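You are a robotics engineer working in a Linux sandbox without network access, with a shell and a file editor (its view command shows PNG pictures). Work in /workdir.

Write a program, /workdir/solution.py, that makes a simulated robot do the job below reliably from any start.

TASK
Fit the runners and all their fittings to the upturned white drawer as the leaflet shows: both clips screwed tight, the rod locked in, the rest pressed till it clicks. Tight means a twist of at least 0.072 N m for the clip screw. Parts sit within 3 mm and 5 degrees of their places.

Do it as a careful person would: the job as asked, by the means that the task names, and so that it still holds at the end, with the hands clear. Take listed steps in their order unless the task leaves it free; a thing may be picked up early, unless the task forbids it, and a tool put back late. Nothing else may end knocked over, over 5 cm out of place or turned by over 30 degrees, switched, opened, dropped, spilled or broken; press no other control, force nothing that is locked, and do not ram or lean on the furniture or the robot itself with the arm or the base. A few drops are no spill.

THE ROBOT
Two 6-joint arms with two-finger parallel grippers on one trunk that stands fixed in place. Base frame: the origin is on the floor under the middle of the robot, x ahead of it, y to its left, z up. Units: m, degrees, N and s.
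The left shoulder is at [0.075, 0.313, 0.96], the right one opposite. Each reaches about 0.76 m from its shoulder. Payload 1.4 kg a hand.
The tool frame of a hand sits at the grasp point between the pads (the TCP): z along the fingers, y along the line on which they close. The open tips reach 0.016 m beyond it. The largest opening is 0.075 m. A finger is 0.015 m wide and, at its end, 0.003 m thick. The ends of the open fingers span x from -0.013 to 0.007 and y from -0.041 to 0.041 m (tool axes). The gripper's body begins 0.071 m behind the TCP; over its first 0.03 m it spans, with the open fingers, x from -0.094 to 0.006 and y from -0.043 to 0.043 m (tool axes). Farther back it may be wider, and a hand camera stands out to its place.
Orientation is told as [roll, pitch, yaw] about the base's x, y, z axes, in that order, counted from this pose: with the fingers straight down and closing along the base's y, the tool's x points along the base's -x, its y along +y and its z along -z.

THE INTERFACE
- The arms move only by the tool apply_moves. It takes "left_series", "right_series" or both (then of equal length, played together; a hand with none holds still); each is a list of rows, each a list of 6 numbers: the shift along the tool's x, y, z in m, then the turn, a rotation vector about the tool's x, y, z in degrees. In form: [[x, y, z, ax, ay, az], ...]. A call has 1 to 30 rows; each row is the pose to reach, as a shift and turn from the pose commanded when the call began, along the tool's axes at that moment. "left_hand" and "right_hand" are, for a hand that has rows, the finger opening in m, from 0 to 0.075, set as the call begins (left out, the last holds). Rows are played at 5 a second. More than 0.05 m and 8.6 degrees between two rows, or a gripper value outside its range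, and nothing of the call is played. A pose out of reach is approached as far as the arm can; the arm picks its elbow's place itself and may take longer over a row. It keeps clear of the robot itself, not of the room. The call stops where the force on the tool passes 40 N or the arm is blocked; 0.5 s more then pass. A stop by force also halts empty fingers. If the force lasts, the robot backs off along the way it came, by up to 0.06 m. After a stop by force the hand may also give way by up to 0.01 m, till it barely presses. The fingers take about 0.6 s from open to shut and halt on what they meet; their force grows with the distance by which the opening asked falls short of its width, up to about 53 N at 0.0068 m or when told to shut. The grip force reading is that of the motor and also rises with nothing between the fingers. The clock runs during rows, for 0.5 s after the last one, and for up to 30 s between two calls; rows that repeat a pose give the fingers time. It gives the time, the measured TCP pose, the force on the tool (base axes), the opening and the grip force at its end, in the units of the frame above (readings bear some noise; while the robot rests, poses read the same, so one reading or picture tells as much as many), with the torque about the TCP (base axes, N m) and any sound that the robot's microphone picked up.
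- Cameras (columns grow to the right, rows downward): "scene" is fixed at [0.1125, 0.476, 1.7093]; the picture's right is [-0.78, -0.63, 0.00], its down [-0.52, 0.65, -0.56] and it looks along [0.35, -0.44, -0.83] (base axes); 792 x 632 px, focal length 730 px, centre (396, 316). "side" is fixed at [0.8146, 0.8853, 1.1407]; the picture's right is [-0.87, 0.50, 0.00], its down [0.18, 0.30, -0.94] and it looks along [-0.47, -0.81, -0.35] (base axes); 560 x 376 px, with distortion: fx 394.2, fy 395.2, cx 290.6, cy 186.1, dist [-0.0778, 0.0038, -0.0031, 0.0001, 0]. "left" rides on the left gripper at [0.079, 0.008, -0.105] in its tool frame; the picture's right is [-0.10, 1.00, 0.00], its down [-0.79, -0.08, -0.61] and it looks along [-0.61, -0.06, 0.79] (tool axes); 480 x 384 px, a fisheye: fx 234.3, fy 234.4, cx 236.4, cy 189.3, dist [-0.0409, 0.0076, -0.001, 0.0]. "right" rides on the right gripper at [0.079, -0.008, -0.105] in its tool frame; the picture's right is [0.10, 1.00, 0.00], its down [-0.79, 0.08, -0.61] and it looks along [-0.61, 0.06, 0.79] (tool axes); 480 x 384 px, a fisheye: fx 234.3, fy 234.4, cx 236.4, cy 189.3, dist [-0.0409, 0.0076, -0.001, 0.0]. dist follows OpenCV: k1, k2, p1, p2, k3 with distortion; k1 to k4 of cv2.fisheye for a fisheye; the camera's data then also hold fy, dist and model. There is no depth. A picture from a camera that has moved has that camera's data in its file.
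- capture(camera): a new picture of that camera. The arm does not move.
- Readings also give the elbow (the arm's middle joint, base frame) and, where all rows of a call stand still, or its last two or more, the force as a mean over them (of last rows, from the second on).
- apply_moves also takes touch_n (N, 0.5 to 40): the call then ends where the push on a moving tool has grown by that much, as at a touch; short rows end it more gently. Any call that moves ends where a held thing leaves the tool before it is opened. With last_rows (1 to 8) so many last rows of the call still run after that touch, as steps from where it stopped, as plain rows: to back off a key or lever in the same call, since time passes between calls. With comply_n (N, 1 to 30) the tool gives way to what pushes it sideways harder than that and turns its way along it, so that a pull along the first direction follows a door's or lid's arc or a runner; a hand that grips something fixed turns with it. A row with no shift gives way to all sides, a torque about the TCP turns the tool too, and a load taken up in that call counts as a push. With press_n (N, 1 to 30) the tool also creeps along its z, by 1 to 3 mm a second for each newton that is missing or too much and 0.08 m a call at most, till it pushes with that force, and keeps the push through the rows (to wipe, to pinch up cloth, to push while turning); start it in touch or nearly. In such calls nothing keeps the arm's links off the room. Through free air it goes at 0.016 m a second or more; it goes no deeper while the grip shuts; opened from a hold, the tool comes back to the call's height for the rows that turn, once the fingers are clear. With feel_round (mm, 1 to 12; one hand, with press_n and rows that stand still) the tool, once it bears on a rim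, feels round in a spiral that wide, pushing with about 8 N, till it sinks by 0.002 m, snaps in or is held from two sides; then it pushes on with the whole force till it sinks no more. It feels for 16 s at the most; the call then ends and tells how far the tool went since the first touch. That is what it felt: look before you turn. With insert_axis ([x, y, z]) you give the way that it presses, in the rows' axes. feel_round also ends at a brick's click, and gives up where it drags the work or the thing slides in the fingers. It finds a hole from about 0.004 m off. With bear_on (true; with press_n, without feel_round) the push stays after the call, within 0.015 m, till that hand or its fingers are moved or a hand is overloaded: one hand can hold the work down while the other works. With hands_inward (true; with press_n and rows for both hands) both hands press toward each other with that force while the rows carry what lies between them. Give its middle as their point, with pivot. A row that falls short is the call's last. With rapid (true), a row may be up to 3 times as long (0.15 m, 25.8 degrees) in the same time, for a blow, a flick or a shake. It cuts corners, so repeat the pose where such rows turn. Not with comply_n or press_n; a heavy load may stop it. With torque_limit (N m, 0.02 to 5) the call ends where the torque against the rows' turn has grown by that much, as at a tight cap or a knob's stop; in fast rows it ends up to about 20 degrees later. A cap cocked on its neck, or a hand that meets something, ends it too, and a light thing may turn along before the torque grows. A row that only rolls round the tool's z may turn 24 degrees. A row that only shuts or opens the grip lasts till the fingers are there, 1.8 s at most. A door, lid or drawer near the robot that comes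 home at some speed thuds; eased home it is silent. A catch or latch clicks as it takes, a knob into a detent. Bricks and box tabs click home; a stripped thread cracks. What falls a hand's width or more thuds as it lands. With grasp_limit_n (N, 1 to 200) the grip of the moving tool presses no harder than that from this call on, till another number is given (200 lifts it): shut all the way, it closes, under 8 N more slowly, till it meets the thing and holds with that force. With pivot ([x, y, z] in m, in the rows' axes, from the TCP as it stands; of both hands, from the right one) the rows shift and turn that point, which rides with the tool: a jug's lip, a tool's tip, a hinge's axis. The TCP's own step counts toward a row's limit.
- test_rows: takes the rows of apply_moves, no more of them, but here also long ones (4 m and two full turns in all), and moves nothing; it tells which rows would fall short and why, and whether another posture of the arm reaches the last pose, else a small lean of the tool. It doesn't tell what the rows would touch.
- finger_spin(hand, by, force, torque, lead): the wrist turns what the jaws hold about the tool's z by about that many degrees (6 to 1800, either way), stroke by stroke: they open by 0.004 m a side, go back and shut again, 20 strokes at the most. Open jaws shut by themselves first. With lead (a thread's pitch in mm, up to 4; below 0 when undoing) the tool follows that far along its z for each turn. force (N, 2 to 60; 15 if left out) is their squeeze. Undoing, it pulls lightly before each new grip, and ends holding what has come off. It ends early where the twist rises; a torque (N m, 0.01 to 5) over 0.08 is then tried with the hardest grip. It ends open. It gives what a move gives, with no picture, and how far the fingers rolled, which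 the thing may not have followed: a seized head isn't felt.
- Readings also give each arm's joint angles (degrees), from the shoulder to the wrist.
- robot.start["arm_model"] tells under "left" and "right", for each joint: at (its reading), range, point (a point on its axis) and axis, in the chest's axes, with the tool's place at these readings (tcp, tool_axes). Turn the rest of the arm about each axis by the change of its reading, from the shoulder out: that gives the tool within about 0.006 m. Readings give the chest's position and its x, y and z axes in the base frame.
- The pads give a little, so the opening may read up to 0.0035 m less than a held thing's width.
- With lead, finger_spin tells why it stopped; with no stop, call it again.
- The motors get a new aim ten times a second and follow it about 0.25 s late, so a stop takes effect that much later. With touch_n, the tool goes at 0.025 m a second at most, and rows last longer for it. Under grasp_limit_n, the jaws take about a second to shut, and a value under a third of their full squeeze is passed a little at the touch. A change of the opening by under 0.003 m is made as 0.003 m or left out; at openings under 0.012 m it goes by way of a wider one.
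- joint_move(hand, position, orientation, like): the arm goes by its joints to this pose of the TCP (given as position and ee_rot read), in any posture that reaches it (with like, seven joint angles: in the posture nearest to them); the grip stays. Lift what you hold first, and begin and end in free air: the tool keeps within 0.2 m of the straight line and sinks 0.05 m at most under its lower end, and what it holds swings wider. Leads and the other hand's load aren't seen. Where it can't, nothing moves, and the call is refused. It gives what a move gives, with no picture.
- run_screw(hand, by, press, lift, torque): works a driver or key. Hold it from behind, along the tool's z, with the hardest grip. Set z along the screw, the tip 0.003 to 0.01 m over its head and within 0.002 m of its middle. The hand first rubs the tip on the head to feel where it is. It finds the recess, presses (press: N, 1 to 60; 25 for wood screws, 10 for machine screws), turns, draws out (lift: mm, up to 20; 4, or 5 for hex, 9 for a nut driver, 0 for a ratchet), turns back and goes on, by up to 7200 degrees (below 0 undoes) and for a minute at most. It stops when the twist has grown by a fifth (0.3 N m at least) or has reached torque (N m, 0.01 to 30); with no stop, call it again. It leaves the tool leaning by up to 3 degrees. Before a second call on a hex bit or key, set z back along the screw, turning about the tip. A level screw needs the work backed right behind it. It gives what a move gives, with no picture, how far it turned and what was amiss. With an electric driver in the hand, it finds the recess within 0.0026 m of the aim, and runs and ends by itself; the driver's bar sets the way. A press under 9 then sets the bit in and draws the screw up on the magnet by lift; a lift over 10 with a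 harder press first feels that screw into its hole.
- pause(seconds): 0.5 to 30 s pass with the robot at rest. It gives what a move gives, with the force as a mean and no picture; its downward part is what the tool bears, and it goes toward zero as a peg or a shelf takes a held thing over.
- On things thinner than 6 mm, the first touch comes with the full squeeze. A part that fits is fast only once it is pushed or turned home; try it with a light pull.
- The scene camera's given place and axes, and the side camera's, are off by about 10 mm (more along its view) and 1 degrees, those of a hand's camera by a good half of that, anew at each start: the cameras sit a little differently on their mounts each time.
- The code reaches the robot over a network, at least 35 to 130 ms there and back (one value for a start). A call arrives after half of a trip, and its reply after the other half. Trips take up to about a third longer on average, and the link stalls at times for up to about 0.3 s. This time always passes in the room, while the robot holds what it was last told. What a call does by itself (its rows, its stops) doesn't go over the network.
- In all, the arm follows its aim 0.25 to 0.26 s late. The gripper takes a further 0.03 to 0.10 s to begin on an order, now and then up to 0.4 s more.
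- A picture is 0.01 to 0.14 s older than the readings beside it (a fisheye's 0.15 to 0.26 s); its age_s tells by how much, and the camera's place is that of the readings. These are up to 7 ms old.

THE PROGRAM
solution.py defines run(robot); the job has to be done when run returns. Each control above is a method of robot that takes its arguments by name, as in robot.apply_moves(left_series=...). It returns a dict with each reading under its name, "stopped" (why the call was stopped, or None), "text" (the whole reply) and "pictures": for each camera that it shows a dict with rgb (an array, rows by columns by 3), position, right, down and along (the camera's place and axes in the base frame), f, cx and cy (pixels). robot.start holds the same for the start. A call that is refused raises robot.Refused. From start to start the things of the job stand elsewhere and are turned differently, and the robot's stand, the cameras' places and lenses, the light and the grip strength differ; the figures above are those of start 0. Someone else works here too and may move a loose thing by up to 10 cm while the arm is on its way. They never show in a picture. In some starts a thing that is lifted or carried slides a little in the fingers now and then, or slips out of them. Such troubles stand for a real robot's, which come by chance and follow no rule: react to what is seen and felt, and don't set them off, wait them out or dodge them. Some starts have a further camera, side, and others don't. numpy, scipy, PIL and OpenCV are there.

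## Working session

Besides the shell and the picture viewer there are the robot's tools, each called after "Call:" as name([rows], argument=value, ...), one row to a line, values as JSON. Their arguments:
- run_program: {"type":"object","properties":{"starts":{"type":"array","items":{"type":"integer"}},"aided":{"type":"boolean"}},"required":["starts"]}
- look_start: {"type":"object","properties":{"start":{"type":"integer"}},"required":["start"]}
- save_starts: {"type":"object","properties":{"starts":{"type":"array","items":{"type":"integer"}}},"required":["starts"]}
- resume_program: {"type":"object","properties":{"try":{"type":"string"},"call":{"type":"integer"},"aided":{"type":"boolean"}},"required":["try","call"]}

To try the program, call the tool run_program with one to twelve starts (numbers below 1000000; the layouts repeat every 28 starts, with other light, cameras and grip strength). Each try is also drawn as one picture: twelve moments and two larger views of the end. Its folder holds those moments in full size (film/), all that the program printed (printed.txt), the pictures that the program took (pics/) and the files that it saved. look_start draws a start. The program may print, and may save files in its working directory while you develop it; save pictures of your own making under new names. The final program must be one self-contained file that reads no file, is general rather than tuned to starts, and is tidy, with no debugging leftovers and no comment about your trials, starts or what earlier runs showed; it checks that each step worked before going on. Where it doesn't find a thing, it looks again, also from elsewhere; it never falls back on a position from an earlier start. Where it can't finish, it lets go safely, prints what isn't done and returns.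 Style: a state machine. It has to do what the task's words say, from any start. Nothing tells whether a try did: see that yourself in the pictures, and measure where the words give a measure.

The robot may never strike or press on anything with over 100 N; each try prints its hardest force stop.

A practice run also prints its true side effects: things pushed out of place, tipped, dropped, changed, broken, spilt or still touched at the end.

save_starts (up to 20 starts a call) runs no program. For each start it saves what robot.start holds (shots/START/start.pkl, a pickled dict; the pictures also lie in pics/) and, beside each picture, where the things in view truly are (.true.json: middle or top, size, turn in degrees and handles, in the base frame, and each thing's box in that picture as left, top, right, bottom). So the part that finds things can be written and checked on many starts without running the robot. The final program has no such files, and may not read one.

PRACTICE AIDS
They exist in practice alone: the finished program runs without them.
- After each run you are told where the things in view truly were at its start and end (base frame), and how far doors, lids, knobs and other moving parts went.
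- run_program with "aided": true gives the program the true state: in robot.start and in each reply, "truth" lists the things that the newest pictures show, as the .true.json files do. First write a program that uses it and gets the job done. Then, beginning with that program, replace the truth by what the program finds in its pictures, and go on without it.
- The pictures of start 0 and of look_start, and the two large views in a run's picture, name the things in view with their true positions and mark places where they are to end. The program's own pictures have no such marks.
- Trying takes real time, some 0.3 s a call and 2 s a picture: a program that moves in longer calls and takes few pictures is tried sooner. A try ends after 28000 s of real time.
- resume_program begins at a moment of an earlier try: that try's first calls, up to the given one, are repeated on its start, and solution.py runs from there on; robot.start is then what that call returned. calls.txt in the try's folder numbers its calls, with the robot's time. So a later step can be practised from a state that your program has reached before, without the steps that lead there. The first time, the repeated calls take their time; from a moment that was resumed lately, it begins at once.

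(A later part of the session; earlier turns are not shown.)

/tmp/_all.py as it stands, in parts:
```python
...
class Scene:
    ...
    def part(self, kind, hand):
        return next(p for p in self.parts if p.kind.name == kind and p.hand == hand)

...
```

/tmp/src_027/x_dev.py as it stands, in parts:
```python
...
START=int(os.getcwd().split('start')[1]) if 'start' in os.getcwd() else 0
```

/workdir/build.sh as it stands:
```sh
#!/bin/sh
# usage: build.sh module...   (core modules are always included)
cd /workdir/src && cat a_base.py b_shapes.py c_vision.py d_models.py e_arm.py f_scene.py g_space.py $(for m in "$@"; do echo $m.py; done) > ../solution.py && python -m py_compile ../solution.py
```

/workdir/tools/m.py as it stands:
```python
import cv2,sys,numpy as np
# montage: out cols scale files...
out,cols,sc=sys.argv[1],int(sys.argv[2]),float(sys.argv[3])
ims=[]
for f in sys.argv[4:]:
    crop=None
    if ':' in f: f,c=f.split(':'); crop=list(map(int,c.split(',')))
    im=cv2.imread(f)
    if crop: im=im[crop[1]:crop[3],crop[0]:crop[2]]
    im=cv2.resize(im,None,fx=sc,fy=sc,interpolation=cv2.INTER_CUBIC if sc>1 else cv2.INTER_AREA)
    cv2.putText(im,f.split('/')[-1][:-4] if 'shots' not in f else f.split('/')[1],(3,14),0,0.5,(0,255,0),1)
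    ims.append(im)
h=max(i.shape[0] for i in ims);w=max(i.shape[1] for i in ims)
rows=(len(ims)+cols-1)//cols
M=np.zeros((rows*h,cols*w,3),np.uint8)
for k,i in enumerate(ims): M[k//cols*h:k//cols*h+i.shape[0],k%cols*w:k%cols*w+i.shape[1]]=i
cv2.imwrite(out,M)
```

```bash
cd /workdir && cat src/h_grasp.py
```

```text
# ---------------------------------------------------------------- ways to hold a part

GRIP_POINT = vec(1, 0, 7) * MM
TAKING_GAPS = ((7, 7, 0.0), (4.5, 4.5, 0.4), (2.7, 2.7, 1.3), (1.2, 6, 2.2), (6, 1.2, 2.2))
LEAVING_GAPS = ((3.5, 3.5, 0.0), (1.7, 1.7, 0.8))
TIGHTNESS = vec(np.inf, 4.0, 1.8, 0.7, 0.0)
REGRASP = 5.0
TIPS = (0, 24, 51, 12)
SLANTS = attitudes(range(0, 66, 5), 10)
STAGES = [(-0.09, 0.3), (-0.11, 0.23), (-0.03, 0.23), (0.0, 0.31), (-0.03, 0.02), (0.07, 0.25), (-0.1, 0.34), (0.04, 0.03),
          (-0.04, 0.495), (0.04, 0.5), (-0.1, 0.52), (-0.01, 0.545)]


def pad_lines():
    """Places on and round a pad in mm: x, z, how far the pad recedes there, and 1 on its rim, 2 inside, 0 beside it."""
    profile, rows = np.array(FINGER)[::-1], []
    for z in (12.7, 10.6, 8.6, 6.6, 4.5, 2, -1, -5, -11, -19, -30, -44, -60):
        near, far, recess = (np.interp(z, profile[:, 0], profile[:, k]) for k in (1, 2, 3))
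        for x in np.linspace(far + 0.3, near - 0.3, 2 + int((near - far) / (2.6 if z > -3 else 9))):
            rows.append([x, z, recess, 0 if z > 11 else 1 + (-3 < z < 9 and far + 1.5 < x < near - 1.5)])
        rows += [[x, z, recess, 0] for x in (far - 2, near + 2)]
    return np.array(rows, np.float32)


PAD = pad_lines()


def extents(solids, points, axis):
    """Where lines through the points, along an axis of the solids' frame, first enter and last leave them."""
    low, high = np.full(len(points), np.inf), np.full(len(points), -np.inf)
    for s in solids:
        across = np.delete(np.arange(3), axis)
        at = np.flatnonzero(((points >= s.V.min(0)) & (points <= s.V.max(0)))[:, across].all(1))
        slope = np.where(np.abs(s.N[:, axis]) < 1e-6, 1e-6, s.N[:, axis])
        t = -(points[at][:, across] @ s.N[:, across].T + s.D) / slope
        enter, leave = t[:, slope < 0].max(1), t[:, slope > 0].min(1)
        at, enter, leave = at[enter < leave], enter[enter < leave], leave[enter < leave]
        low[at], high[at] = np.minimum(low[at], enter), np.maximum(high[at], leave)
    return low, high


class Grips:
    """Tool poses in a part's frame that hold it, with the width held, the width to pass over, a cost,
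    and a number that grips of one attitude at about one place share."""

    def __init__(self, R, p, width, span, cost, family):
        self.R, self.p, self.width, self.span, self.cost, self.family = R, p, width, span, cost, family

    def __len__(self):
        return len(self.p)

    @staticmethod
    def single(held, width):
        G = inv(held)
        return Grips(G[None, :3, :3], G[None, :3, 3], vec(width), vec(width), vec(0), np.zeros(1, int))

    @staticmethod
    def of(part):
        solids = [s for s in part.shape.solids if not s.flat]
        main = np.vstack([s.V for s in solids[:3 if part.kind.name == 'bearing' else 1]])
        low, high = np.maximum(main.min(0), -0.078), np.minimum(main.max(0), 0.078)
        if part.kind.name == 'damper':
            solids = solids[:-1]
        elif part.kind.name == 'screw':
            low[2] = -0.006
        steps = [np.linspace(a + MM, b - MM, 7 if b - a > 0.012 else 5) for a, b in zip(low, high)]
        along = None if part.axis is None else int(part.axis.argmax())
        found = []
        for axis in range(3) if along is None else (1, along):
            u, v = np.delete(np.arange(3), axis)
            spots = np.array([a * np.eye(3)[u] + b * np.eye(3)[v] for a in steps[u] for b in steps[v]])
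            for sign in (1, -1)[:1 if axis == 1 and len(part.twins) > 1 else 2]:
                for swing in range(0, 1 if axis == along else 360, 5 if part.kind.name == 'screw' else 10):
                    y = sign * np.eye(3)[axis]
                    z = turn(y, swing) @ np.eye(3)[u]
                    found.append(Grips._tried(part, solids, np.c_[np.cross(y, z), y, z], spots, axis, len(found)))
        return Grips(*map(np.concatenate, zip(*found)))

    @staticmethod
    def _tried(part, solids, R, spots, axis, attitude):
        p = spots - R @ GRIP_POINT
        lines = p[:, None] + (PAD[:, :2] * MM) @ R[:, ::2].T
        low, high = (e.reshape(len(p), -1) for e in extents(solids, lines.reshape(-1, 3), axis))
        low, high, on, inner = low + PAD[:, 2] * MM, high - PAD[:, 2] * MM, PAD[:, 3] > 0, PAD[:, 3] > 1
        bottom, top = np.minimum(low[:, on].min(1), 1), np.maximum(high[:, on].max(1), -1)
        both = (low < bottom[:, None] + 0.4 * MM) & (high > top[:, None] - 0.4 * MM)
        middle, count = (top + bottom) / 2, (both & inner).sum(1)
        span = 2 * np.maximum(high.max(1) - middle, middle - low.min(1))
        p[:, axis] += middle
        palm = (part.shape.points[::4] - p[:, None]) @ R
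        clear = ~((palm[..., 2] < -0.06) & (palm[..., 0] > -0.1) & (palm[..., 0] < 0.11)).any(1)
        keep = np.flatnonzero((count > 1) & (span < WIDEST - 0.004) & (top - bottom > 0.003) & clear)
        touch = both[keep] & on
        centre = touch @ PAD[:, :2] / touch.sum(1, keepdims=True)
        spread = np.sqrt((touch * ((PAD[:, :2] - centre[:, None]) ** 2).sum(2)).sum(1) / touch.sum(1))
        depth = TIP / MM - np.where(touch, PAD[:, 1], 99).min(1)
        lever = np.linalg.norm(np.delete(spots[keep] - part.balance, axis, 1), axis=1) / (0.6 * part.shape.radius + 0.004)
        cost = 2.5 / spread + 8 / depth ** 2 + 1.5 * (np.abs(centre[:, 0] - 1) / 6) ** 3 + 0.6 * lever ** 2 - 0.7
        family = 8 * attitude + np.fix(spots[keep, 0] / 0.0255).astype(int)
        return np.repeat(R[None], len(keep), 0), p[keep], (top - bottom)[keep], span[keep], cost, family


def ways_up(arm, R, p, sliding):
    """The way up from each tool pose; with sliding, one that keeps the pads sliding along the part.
    A hand that is down at the table, with the trunk over it, leaves backward."""
    under = (p[:, 2] + TIP * R[:, 2, 2] < 0.016) & (apply(inv(arm.calibration.base), p)[:, 0] < 0.2) & (R[:, 2, 0] > 0.3)
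    ways = np.where(under[:, None], -R[:, :, 2] * vec(1, 1, 0.5), EZ - sliding * R[:, 2, 1:2] * R[:, :, 1])
    return ways / np.linalg.norm(ways, axis=1, keepdims=True)


def rate(arm, space, R, p, width, span, gaps, rise=0.0):
    """The cost of standing at each tool pose with the fingers round a part, and the number of the best gaps."""
    cost, choice = np.full(len(p), np.inf), np.zeros(len(p), int)
    at = np.flatnonzero(R[:, 2, 2] < -0.25)
    if len(at):
        q, room = arm.calibration.joints_many(R[at], p[at], span[at] + 0.012)
        at, q, room = at[room > 2], q[room > 2], room[room > 2]
    if len(at) and rise:
        room = np.minimum(room, arm.calibration.joints_many(R[at], p[at] + rise * ways_up(arm, R[at], p[at], 0), span[at] + 0.012)[1])
        at, q, room = at[room > 2], q[room > 2], room[room > 2]
    if not len(at):
        return cost, choice
    shut = space.clearance(arm.hand, R[at], p[at], q, width[at])
    for k, (a, b, price) in enumerate(gaps):
        i = np.flatnonzero((cost[at] > price + TIGHTNESS[shut]) & (span[at] + (a + b) * MM < WIDEST))
        if len(i):
            j = at[i]
            level = space.clearance(arm.hand, R[j], p[j] + R[j, :, 1] * (a - b) * MM / 2, q[i], span[j] + (a + b) * MM)
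            total = price + TIGHTNESS[np.minimum(level, shut[i])]
            choice[j[total < cost[j]]] = k
            cost[j] = np.minimum(cost[j], total)
    cost[at] += np.maximum(6 / room - 0.4, 0) + 1.5 * R[at, 2, 1] ** 2
    return cost, choice


def pinches(points, middle, radius, R):
    """Places at which the tool, turned by R, pinches a body of these points: turns, places, widths, spans and costs."""
    up = unit(EZ - R[2, 1] * R[:, 1])
    across = np.cross(R[:, 1], up)
    sides = np.linspace(*np.clip(np.percentile((points - middle) @ across, (15, 85)), -0.06, 0.06), 5)
    p = np.array([middle + s * across + h * up for s in sides for h in (-0.007, -0.0045, -0.002, 0, 0.002)]) - R @ GRIP_POINT
    x, y, z = ((points @ R)[None] - (p @ R)[:, None]).astype(np.float32).transpose(2, 0, 1)
    depth = TIP - z
    inside = np.minimum(np.minimum(depth, 0.0068 - x), 0.75 * (x + 0.003 + 0.9 * depth))
    (low, high), (first, last), (inner, outer) = ((np.where(m, y, 1).min(1), np.where(m, y, -1).max(1))
                                                  for m in (inside > 0, inside > -0.002, (inside > 0) & (depth > 0.003)))
    keep = (outer - inner > 0.004) & (high - low < 0.06)
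    ends = [(inside > 0) & (np.abs(y - end[:, None]) < 0.0008) for end in (low, high)]
    a, b = (np.c_[(x * m).sum(1), (z * m).sum(1)] / np.maximum(m.sum(1), 1)[:, None] for m in ends)
    width, centre = np.maximum(high - low, MM), (high + low) / 2
    lever = np.linalg.norm(((middle - p) @ R)[:, ::2] - (a + b) / 2, axis=1) / (0.6 * radius + 0.004)
    slant = np.linalg.norm(a - b, axis=1) / width
    cost = 3 * slant ** 2 + ((width - outer + inner) / 0.002) ** 2 + 1.5 * lever ** 2
    keep &= cost < 6
    span = 2 * np.maximum(last - centre, centre - first)
    return np.repeat(R[None], keep.sum(), 0), (p + np.outer(centre, R[:, 1]))[keep], width[keep], span[keep], cost[keep]


def placed(grips, R, p):
    """The grips' tool poses for a part at each of these poses, and the number of the grip in each."""
    return (R[:, None] @ grips.R).reshape(-1, 3, 3), (grips.p @ R.transpose(0, 2, 1) + p[:, None]).reshape(-1, 3), \
        np.tile(np.arange(len(grips)), len(R))


def turned(R, p, turns, pivots):
    return turns @ R, pivots + (turns @ (p - pivots)[..., None])[..., 0]


class Plan:
    """Chooses grips that bring a part home, by way of laying it down and taking it anew where one grip won't do."""

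    def __init__(self, arm, part, space, owner=None):
        """With owner, the plan of the hand on the part's side, that hand goes on from where this one lays the part down."""
        if part.grips is None:
            part.grips = Grips.of(part)
        self.arm, self.part, self.space, self.grips, self.owner = arm, part, space, part.grips, owner
        self.onward = np.mean([self.at_seat(self.grips, lift).min(0) for lift in (0, -0.0006)], 0)
        self.stages = self.values = None

    def at_seat(self, grips, lift):
        """The cost of bringing the part home with each grip, for each of its turns that look the same."""
        part = self.part
        at = part.seat[:3, 3] + (part.kind.stands + lift) * EZ
        R, p, g = placed(grips, part.seat[:3, :3] @ part.twins, np.tile(at, (len(part.twins), 1)))
        cost = rate(self.arm, self.space, R, p, grips.width[g], grips.span[g], LEAVING_GAPS, part.kind.depth + 0.006)[0]
        at = np.flatnonzero(np.isfinite(cost))
        if len(at):
            pegs = ((part.pegs - grips.p[g[at]])[:, None] @ grips.R[g[at]])[:, 0]
            pushing = loaded(self.arm.hand, self.arm.calibration.joints_many(R[at], p[at])[0], pegs, -part.kind.push * EZ)
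            cost[at] += np.clip(5 - room_of(self.arm.hand, pushing, grips.width[g[at]]), 0, 30)
        overhang = np.linalg.norm((R @ (WRIST - GRIP_POINT))[:, :2], axis=1)
        aside = np.linalg.norm((grips.p + grips.R @ GRIP_POINT - part.pegs)[g, :2], axis=1) / (0.012 + 0.1 * part.shape.radius)
        return (cost + 3 * (1 + R[:, 2, 2]) + 5 * overhang + 0.6 * np.minimum(aside, 1.5) ** 2).reshape(len(part.twins), -1)

    def _stances(self, grips, down, tip):
        """Tool poses for the part lying on the plane z = 0, or held up to tip degrees short of that, from where it falls
        into place; their costs, grips and turns."""
        part = self.part
        turns, corners = facing(down) @ part.twins, (part.hull - part.balance).T.astype(np.float32)
        R, p, g = placed(grips, turns, -turns @ part.balance)
        twin = np.repeat(np.arange(len(turns)), len(grips))
        keep = R[:, 2, 2] < -math.cos(math.radians(75 + tip))
        keep &= (np.abs(R[:, 2, 1]) < 0.3) | (part.axis is None or len(grips) == 1)
        R, p, g, twin = R[keep], p[keep], g[keep], twin[keep]
        lean = np.cross(R[:, :, 2], -EZ) + 1e-9
        if part.long:
            lean = turns[twin, :, 0] * np.copysign(1, (lean * turns[twin, :, 0]).sum(1, keepdims=True))
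        axes, tilts = lean / np.linalg.norm(lean, axis=1, keepdims=True), np.radians(np.arange(0, tip + 10, 3))
        up = (np.cos(tilts)[:, None, None] * EZ + np.sin(tilts)[:, None, None] * np.cross(EZ, axes))[:, :, None] @ turns[twin]
        tall = -(up[:, :, 0].astype(np.float32) @ corners).min(2)
        steps = np.maximum((np.diff(tall, axis=0) > 0).cumprod(0).sum(0) - 3, 0)
        R, p = turned(R, p, Rotation.from_rotvec(axes * tilts[steps, None]).as_matrix() if len(R) else R, 0 * p)
        p[:, 2] += 0.0015 * (tip > 0) + tall[steps, np.arange(len(p))]
        sides = SKIN[:, 3] * R[:, 2, 1:2] * (grips.span[g, None] / 2 + 0.003)
        heights = (R[:, 2] @ SKIN[:, :3].T * MM + p[:, 2:] + sides) / MM
        level = sum((heights > np.take(HEADROOM, k + SKIN[:, 4].astype(int))).all(1) for k in range(4))
        cost = TIGHTNESS[level] + 0.5 * (tip > 0) + 0.15 * steps + np.maximum(steps - 8, 0)
        keep = (level > 0) & (R[:, 2, 2] < -0.25)
        return R[keep], p[keep], cost[keep], g[keep], twin[keep]

    def _on_stages(self, grips, rest, gaps, tip):
        """For each stage of this rest and each grip: the cost of standing there, and the tool poses that were judged."""
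        stages = [s for s in self.stages if s[0] == rest]
        costs = np.full((len(stages), len(grips)), np.inf)
        if not stages:
            return costs, []
        R, p, flat, g, twin = self._stances(grips, self.part.rests[rest][0], tip)
        if not len(p):
            return costs, []
        order = np.argsort(flat + 0.3 * grips.cost[g])
        _, first, member = np.unique((twin * 10000 + grips.family[g])[order], return_index=True, return_inverse=True)
        first, member = order[first], member[np.argsort(order)]
        frames = np.array([s[1] for s in stages])
        Rs, ps, _ = placed(Grips(R[first], p[first], *[None] * 4), frames[:, :3, :3], frames[:, :3, 3])
        each = np.tile(g[first], len(stages))
        cost = rate(self.arm, self.space, Rs, ps, grips.width[each], grips.span[each], gaps, 0.02)[0].reshape(len(stages), -1)
        cost = cost[:, member] + flat - np.minimum(flat[first][member], np.minimum(cost[:, member], 4))
        np.minimum.at(costs, (np.arange(len(stages))[:, None], g), cost)
        return costs, [frame @ pose(R[i], p[i]) for frame, i in zip(frames, cost.argmin(1))]

    def _places(self, side):
        """The middles of the stages on one side: on the drawer, on the board and on the table."""
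        return [apply(self.space.table, vec(x, y * side, 0)) if y > 0.43 else vec(x, y * side, (BOARD_TOP if y > 0.15 else FLOOR_TOP) * MM)
                for x, y in STAGES]

    def _find_stages(self):
        """Flat free places where the part can lie: the rest, a frame on the ground and the part's pose."""
        part, space, self.stages, places = self.part, self.space, [], 0
        for at in self._places(part.side):
            before = len(self.stages)
            if places == 4 or abs(at[1]) < 0.15 and list(PAINTS)[main_paint(part)] in ('ivory', 'steel', 'grey'):
                continue
            for rest, (down, margin) in enumerate(part.rests):
                for yaw in range(0, 360 * (margin > 9), 30):
                    frame, R = pose(turn(EZ, yaw), at), facing(down)
                    T = frame @ pose(R, -R @ part.balance - EZ * (R[2] @ (part.hull - part.balance).T).min())
                    points = apply(T, part.shape.points[::5])
                    if np.abs(space.height(points, 5) - HEADROOM[5] * MM - at[2]).max() < 0.002:
                        self.stages.append((rest, frame, T))
            places += len(self.stages) > before
        self.stages.sort(key=lambda s: s[0])

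    def widen(self):
        """Works out what it costs to get home from each stage, and with each grip by way of a stage."""
        if self.stages is not None:
            return
        if self.owner:
            self.owner.widen()
            self.stages, self.values = self.owner.stages, self.owner.values
        else:
            self._find_stages()
            self.values = np.zeros(0)
        if not self.stages:
            return
        rests = range(len(self.part.rests))
        tips = TIPS[:2 + self.part.long]
        lay = np.min([np.vstack([self._on_stages(self.grips, rest, LEAVING_GAPS[:1], tip)[0] for rest in rests]) for tip in tips], 0)
        if self.owner:
            self.onward = np.minimum(self.onward, (lay + self.values[:, None]).min(0))
            return
        take = np.vstack([self._on_stages(self.grips, rest, TAKING_GAPS[1:2], 0)[0] for rest in rests]) + self.grips.cost
        risk = np.array([REGRASP + 25 / self.part.rests[s[0]][1] for s in self.stages])
        for _ in range(4):
            self.values = (take + self.onward).min(1) + risk
            self.onward = np.minimum(self.onward, (lay + self.values[:, None]).min(0))

    def _as_it_lies(self):
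        """What it costs to get home from a stage on which the part lies as it does now."""
        part = self.part
        rest = np.argmax([(part.twins @ down @ part.T[2, :3] * -1).max() + (margin > 9) for down, margin in part.rests])
        return min([value for value, stage in zip(self.values, self.stages) if stage[0] == rest] + [80])

    def _best(self, R, p, width, span, cost, failed):
        """Of these tool poses round the part: the number, the open hand's pose, the opening and the cost of the best, or None."""
        if not len(p):
            return None
        more, choice = rate(self.arm, self.space, R, p, width, span, TAKING_GAPS, 0.02)
        cost = cost + more + 1.0 * (1 + R[:, 2, 2])
        for T in failed:
            cost += 4 * np.exp((np.sum(R * T[:3, :3], (1, 2)) - 3) / 0.15)
        for i in np.argsort(cost)[:min(np.isfinite(cost).sum(), 60)]:
            a, b, _ = TAKING_GAPS[choice[i]]
            tool, opening = pose(R[i], p[i] + R[i, :, 1] * (a - b) * MM / 2), span[i] + (a + b) * MM
            if self.open_above(tool, opening):
                return i, tool, opening, cost[i]
        return None

    def _gripping(self, failed):
        """The best of the grips that hold the part squarely."""
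        part, grips, twins = self.part, self.grips, self.part.twins
        R, p, g = placed(grips, part.T[:3, :3] @ twins, np.tile(part.T[:3, 3], (len(twins), 1)))
        at = np.flatnonzero((R[:, 2, 2] < -0.3) & np.isfinite(self.onward[g]))
        g = g[at]
        found = self._best(R[at], p[at], grips.width[g], grips.span[g], grips.cost[g] + self.onward[g], failed)
        if found is None:
            return None
        i, tool, opening, cost = found
        lying = part.T @ pose(twins[at[i] // len(grips)])
        held = inv(pose(grips.R[g[i]], grips.p[g[i]]))
        return Take(self, tool, opening, grips.width[g[i]], held, lying, cost - self.onward[g[i]], cost, False)

    def _snatching(self, failed):
        """The best way to pinch the part anyhow, only to carry it to where it can be gripped squarely."""
        part, R = self.part, SLANTS[np.abs(SLANTS[:, 2, 1]) < 0.5]
        points = apply(part.T, part.shape.points[::1 + len(part.shape.points) // 350]).astype(np.float32)
        middle = apply(part.T, part.balance)
        nearest = points[np.linalg.norm(points - self.arm.calibration.base[:3, 3] - shoulder(self.arm.hand), axis=1).argmin()]
        R = R[self.arm.calibration.joints_many(R, (middle + nearest) / 2 - R @ GRIP_POINT, 0.03)[1] > 1]
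        R = R[np.argsort(2 * R[:, 2, 1] ** 2 + R[:, 2, 2] + np.random.default_rng(len(failed)).uniform(0, 1.5, len(R)))[:900]]
        found = [pinches(points, middle, part.shape.radius, attitude) for attitude in R]
        if not found:
            return None
        R, p, width, span, cost = map(np.concatenate, zip(*found))
        found = self._best(R, p, width, span, cost + 2.5, failed)
        if found is None:
            return None
        i, tool, opening, cost = found
        return Take(self, tool, opening, width[i], inv(pose(R[i], p[i])) @ part.T, part.T, cost, cost + self._as_it_lies() + 1.5, True)

    def open_above(self, T, opening):
        p = T[:3, 3] + np.outer((0.004, 0.01, 0.018, 0.026), ways_up(self.arm, *stack([T]), 1)[0])
        R = np.repeat(T[None, :3, :3], len(p), 0)
        q, room = self.arm.calibration.joints_many(R, p, opening)
        return room.min() > 0.5 and self.space.clearance(self.arm.hand, R, p, q, opening, 1).all()

    def take(self, failed=()):
        """The best way to take the part from where it lies, or None; failed lists tool poses that didn't work."""
        best = self._gripping(failed)
        if best is None or best.cost > REGRASP + 3:
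            self.widen()
            best = self._gripping(failed)
        if self.part.state == 'loose' and (best is None or best.cost > REGRASP + 3 and best.strain > 2.5):
            best = cheapest([best, self._snatching(failed)])
        return best

    def leave(self, held, width, home=True):
        """Where the held part is to go: its pose, and whether that is its seat."""
        grip, part = Grips.single(held, width), self.part
        direct = np.min([self.at_seat(grip, lift)[:, 0] + lift / 0.001 for lift in (0, 0.0015)], 0) + (0 if home else np.inf)
        options = [(direct.min() - 2, part.seat @ pose(part.twins[direct.argmin()]), True)]
        if direct.min() > REGRASP + 3:
            self.widen()
            for rest in range(len(part.rests)):
                values = np.minimum(self.values[[s[0] == rest for s in self.stages]], 90)
                for tip in TIPS:
                    costs, tools = self._on_stages(grip, rest, LEAVING_GAPS, tip)
                    options += [(cost + value, tool @ held, False) for cost, value, tool in zip(costs[:, 0], values, tools)]
        best = min(options, key=lambda option: option[0])
        return best[1:] if np.isfinite(best[0]) else (self._anyhow(held, width), False)

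    def _anyhow(self, held, width):
        """The pose in which the part comes nearest to a stage, however it then falls."""
        turns, corners = SLANTS[SLANTS[:, 2, 2] < -0.7][::3], apply(held, self.part.hull)
        lowest = (turns[:, 2] @ corners.T).min(1)
        bottom = np.minimum(lowest, skin_at(turns, 0 * turns[:, 0], width + 0.007)[..., 2].min(1) - 0.0015)
        offsets = -(turns @ corners.mean(0)) * vec(1, 1, 0) - np.outer(bottom, EZ)
        places = [place * vec(1, 1, 0) for place in self._places(self.arm.side)]
        p = np.vstack([offsets + place + self.space.height(place, 7) * EZ - HEADROOM[7] * MM * EZ for place in places])
        R, widths = np.tile(turns, (len(places), 1, 1)), np.full(len(p), width)
        cost = np.minimum(rate(self.arm, self.space, R, p, widths, widths, LEAVING_GAPS, 0.02)[0], 50)
        drop = p[:, 2] + np.tile(lowest, len(places)) - np.repeat([self.space.height(place) for place in places], len(turns))
        best = np.argmin(cost + drop / 0.002 + R[:, 2, 2])
        return pose(R[best], p[best]) @ held


class Take:
    """A planned grip: the tool's pose and opening, the width held, the part's pose in the hand and where it lies,
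    the cost of the grip alone (strain) and with all that follows, and whether it is a mere pinch."""

    def __init__(self, plan, tool, opening, width, held, lying, strain, cost, rough):
        self.plan, self.tool, self.opening, self.width, self.held = plan, tool, opening, width, held
        self.lying, self.strain, self.cost, self.rough = lying, strain, cost, rough


def cheapest(takes):
    return min(filter(None, takes), key=lambda take: take.cost, default=None)


# ---------------------------------------------------------------- bringing a part into reach

HOOK_ATTITUDES = attitudes(range(30, 66, 5), 8)
HANDLES = {'left': ((-60, 60), 0.022, 0.02), 'right': ((-80, -50, -20, 10, 35, 60, 85), 0.0185, 0.046)}
DRAG_LIFT = 11


def slide(hand, distance):
    """The board's motion when this hand's end goes so far away from the robot and the other end stays."""
    return nudge(np.r_[0, 0, 0, 0, 0, -SIGN[hand] * distance / (HANDLE_Y + 0.43)], -0.43 * SIGN[hand] * EY)


def handle(arm, space, distance):
    """The tool's pose on the rod's cradle or on the driver's rails for dragging the board so far, or None.
    The hand leans the way that it pulls, as its wrist is weak across."""
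    places, depth, width = HANDLES[arm.hand]
    way, best = np.sign(distance), (np.inf, None)
    for lean in range(5, 46, 5):
        R = np.repeat([turn(EY, way * lean) @ DOWN], len(places), 0)
        lowest = skin_at(R[:1], np.zeros((1, 3)), 0.0, SKIN[:TIP_SKIN])[..., 2].min()
        p = np.array([[x * MM - R[0, 0] @ GRIP_POINT, HANDLE_Y * arm.side, depth - lowest] for x in places])
        q, room = arm.calibration.joints_many(R, p)
        for shift in (0, distance):
            moved, reaching = arm.calibration.joints_many(R, p + shift * EX)
            pulling = loaded(arm.hand, moved, GRIP_POINT, DRAG_LIFT * EZ + 12 * way * EX)
            room = np.minimum(room, np.minimum(reaching, room_of(arm.hand, pulling) + 2))
        level = space.clearance(arm.hand, R, p + MM * EZ, q, width + 0.012)
        cost = abs(lean - 32 + 8 * way) / 8 + TIGHTNESS[level] + np.where(room > 0.5, np.clip(7 - room, 0, None), np.inf)
        if cost.min() < best[0]:
            best = cost.min(), pose(R[0], p[cost.argmin()])
    return best[1]


def hook(arm, part, space, crowded, length):
    """Tool poses that draw the part toward the shoulder, with the shut fingertips behind it; crowded is the space with the part."""
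    middle = apply(part.T, part.balance) * vec(1, 1, 0)
    way = unit((apply(arm.calibration.base, shoulder(arm.hand)) - middle) * vec(1, 1, 0))
    across, top = np.cross(EZ, way), crowded.height(middle + np.outer(np.arange(-0.01, 0.01, MM), way)).max()
    R = HOOK_ATTITUDES[HOOK_ATTITUDES[:, :, 2] @ way < -0.4]
    skin = skin_at(R, 0 * R[:, 0], 0.0, SKIN[SKIN[:, 4] < 2])
    tips = skin[np.arange(len(R)), skin[..., 2].argmin(1)]
    best, steps = (np.inf, []), np.arange(0, length + 0.01, 0.005)
    for height in np.arange(0.002, max(top - 0.0045, 0.0021), 0.003):
        below = skin[..., 2] - tips[:, 2:] < max(top - height, 0.004)
        low, high = np.where(below, skin @ across, 1).min(1), np.where(below, skin @ across, -1).max(1)
        starts = middle + np.outer(height - tips[:, 2], EZ) - np.outer(tips @ way, way) - np.outer((low + high) / 2, across)
        at = np.arange(len(R))
        for behind in np.arange(0.004, part.shape.radius + 0.05, 0.002):
            p = starts[at] - behind * way
            q, room = arm.calibration.joints_many(R[at], p, 0.0) if len(at) else (None, at)
            if not (room > 2).any():
                break
            at, p, q, room = (a[room > 2] for a in (at, p, q, room))
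            free = crowded.clearance(arm.hand, R[at], p, q, 0.0, 3) > 2
            cost = 3 * (1 + R[at, 2, 2]) + 4 * (height / top) ** 2 + 6 / room - (high - low)[at] / 0.02
            for i in np.flatnonzero(free)[np.argsort(cost[free])][:5]:
                Rs, ps = np.repeat(R[None, at[i]], len(steps), 0), p[i] + np.outer(steps, way)
                qs, rooms = arm.calibration.joints_many(Rs, ps, 0.0)
                count = np.cumprod((rooms > 2) & (space.clearance(arm.hand, Rs, ps, qs, 0.0, 2) > 1)).sum()
                total = cost[i] + 4 * (1 - count / len(steps))
                if count > 3 and total < best[0]:
                    best = total, [pose(Rs[0], place) for place in ps[:count]]
            at = at[~free]
    return best[1]
```

```bash
cd /workdir && for f in /tmp/f14.txt /tmp/f15.txt; do tail -n 3 $f; done; for s in 14 15; do python tools/brief.py fake/f_start$s | cut -c1-900; done
```

```text
left: ['right screw', 'left screw', 'right wheel', 'right runner', 'left runner', 'left damper', 'left buffer', 'right damper', 'right buffer', 'right bearing', 'left bearing', 'rod', 'right lock', 'left lock'] troubles 0 sim 3523 calls 1461 real 274 cpu 271 rss
14 [('left screw', 'loose'), ('right wheel', 'loose'), ('left runner', 'slot'), ('right runner', 'slot'), ('left damper', 'slot'), ('right damper', 'slot'), ('left buffer', 'loose'), ('right buffer', 'loose'), ('left bearing', 'slot'), ('right bearing', 'slot'), ('rod', 'slot'), ('left lock', 'slot'), ('right lock', 'loose')]
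left: ['right screw', 'left screw'] troubles 0 sim 2670 calls 1171 real 135 cpu 134 rss
15 []
# fake/f_start14
  131 +52  left clip:  Stg..pc
  183 +49  right clip:  Stg.pc
  232 +742 right screw:  Stg..c =xxx ? =xxx ? =xxx ? =xxx ? =xxx ? =xxx ? =xxx ? =xxx ? =xxx ? =xxx ? =xxx ? =xxx ?#
  974 +0   left screw:  LN
  974 +48  left wheel:  Ltg_
 1022 +0   left screw:  LN
 1022 +41  left lever:  Ltg_
 1063 +0   left screw:  LN
 1063 +46  right lock:  Ltg_
 1109 +53  left screw:  LND ?
 1162 +14  left buffer:  ?
 1176 +23  right buffer:  ?
 1199 +55  left screw:  LND ?
 1254 +17  left buffer:  ?
 1271 +20  right buffer:  ?
 1291 +55  left screw:  LND ?
 1346 +16  left buffer:  ?
 1362 +21  right buffer:  ?
 1383 +55  left screw:  LND ?
 1438 +16  left buffer:  ?
 1454 +21  right buffer:  ?
 1475 +55  left screw:  LND ?
 1530 +16  left buffer:  ?
 1546 +21  right buffer:  ?
 1567 +55  left screw:  LND ?
 1622 +16  left buffer:  ?
 1638 +21  right buffer:  ?
 1659 +56  left screw:  LND ?
 1715 +16  left buffer:  ?
 1731 +21  right buffer:  ?
 1752 +54  left screw:  LND ?
 1806 +16  left buffer:  ?
 1822 +21  right buffer:  ?
 1843 +55  left screw:  LND ?
 1898 +16  left buffer:  ?
 1914 +21  right buffer:  ?
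 1935 +55  left screw:  LND ?
 1990 +16  left buffer:  ?
 2006 +21  right buffer:  ?
 2027 +55  left screw:  LND ?
 2082 +17  left buffer:  ?
 2099 +20  right buffer:  ?
 2119 +55  left screw:  LND ?
 2174 +16  left buffer:  ?
 2190 +21  right buffer:  ?
 2211 +91  left screw:  LN ? LN ? LN ? LN ? LN ? LN ? LN#
 2302 +84  left lever:  Ltg_ Ltg.Pc
 2386 +40  left wheel:  Ltg.Pc
 2426 +43  right lever:  Stg.Pc
 2469 +1054right wheel:  Stg.28_ Ltg.28_
# fake/f_start15
   98 +52  left clip:  Stg..pc
  150 +52  right clip:  Stg..pc
  202 +687 right screw:  Stg..c =xxx ? =xxx ? =xxx ? =xxx ? =xxx ? =xxx ? =xxx ? =xxx ? =xxx ? =xxx ? =xxx ? =xxx ?#
  889 +700 left screw:  Stg.c =xxx ? =xxx ? =xxx ? =xxx ? =xxx ? =xxx ? =xxx ? =xxx ? =xxx ? =xxx ? =xxx ? =xxx ?#
 1589 +39  left lever:  Stg.Pc
 1628 +91  left wheel:  Ltg_ Ltg..Pc
 1719 +42  right lever:  Stg.Pc
 1761 +41  right wheel:  Stg.Pc
 1802 +44  right runner:  Stg.Pc
 1846 +110 left runner:  LRg_ ? Ltg.Pc
 1956 +38  left damper:  Stg.Pc
 1994 +41  left buffer:  Stg.Pc
 2035 +44  right damper:  Stg.Pc
 2079 +354 right buffer:  Ltg_ Ltg.19Pc
 2433 +41  right bearing:  Stg.Pc
 2474 +46  left bearing:  Stg..Pc
 2520 +59  rod:  Stg..pc
 2579 +43  right lock:  Stg.Pc
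 2622 +48  left lock:  Stg.Pc
```

```bash
cd /workdir && cat > src/x_all.py <<'EOF'
LIMIT=3000
def DEV(job):
    if START not in (393,395,413):
        def skip():
            job.part.state='home';return job.choose
        job.tighten=skip
EOF
sh build.sh i_find h_grasp j_job x_dev x_run x_all; mkdir -p bak/src_033 && cp src/* bak/src_033/
```

```text
(no output)
```

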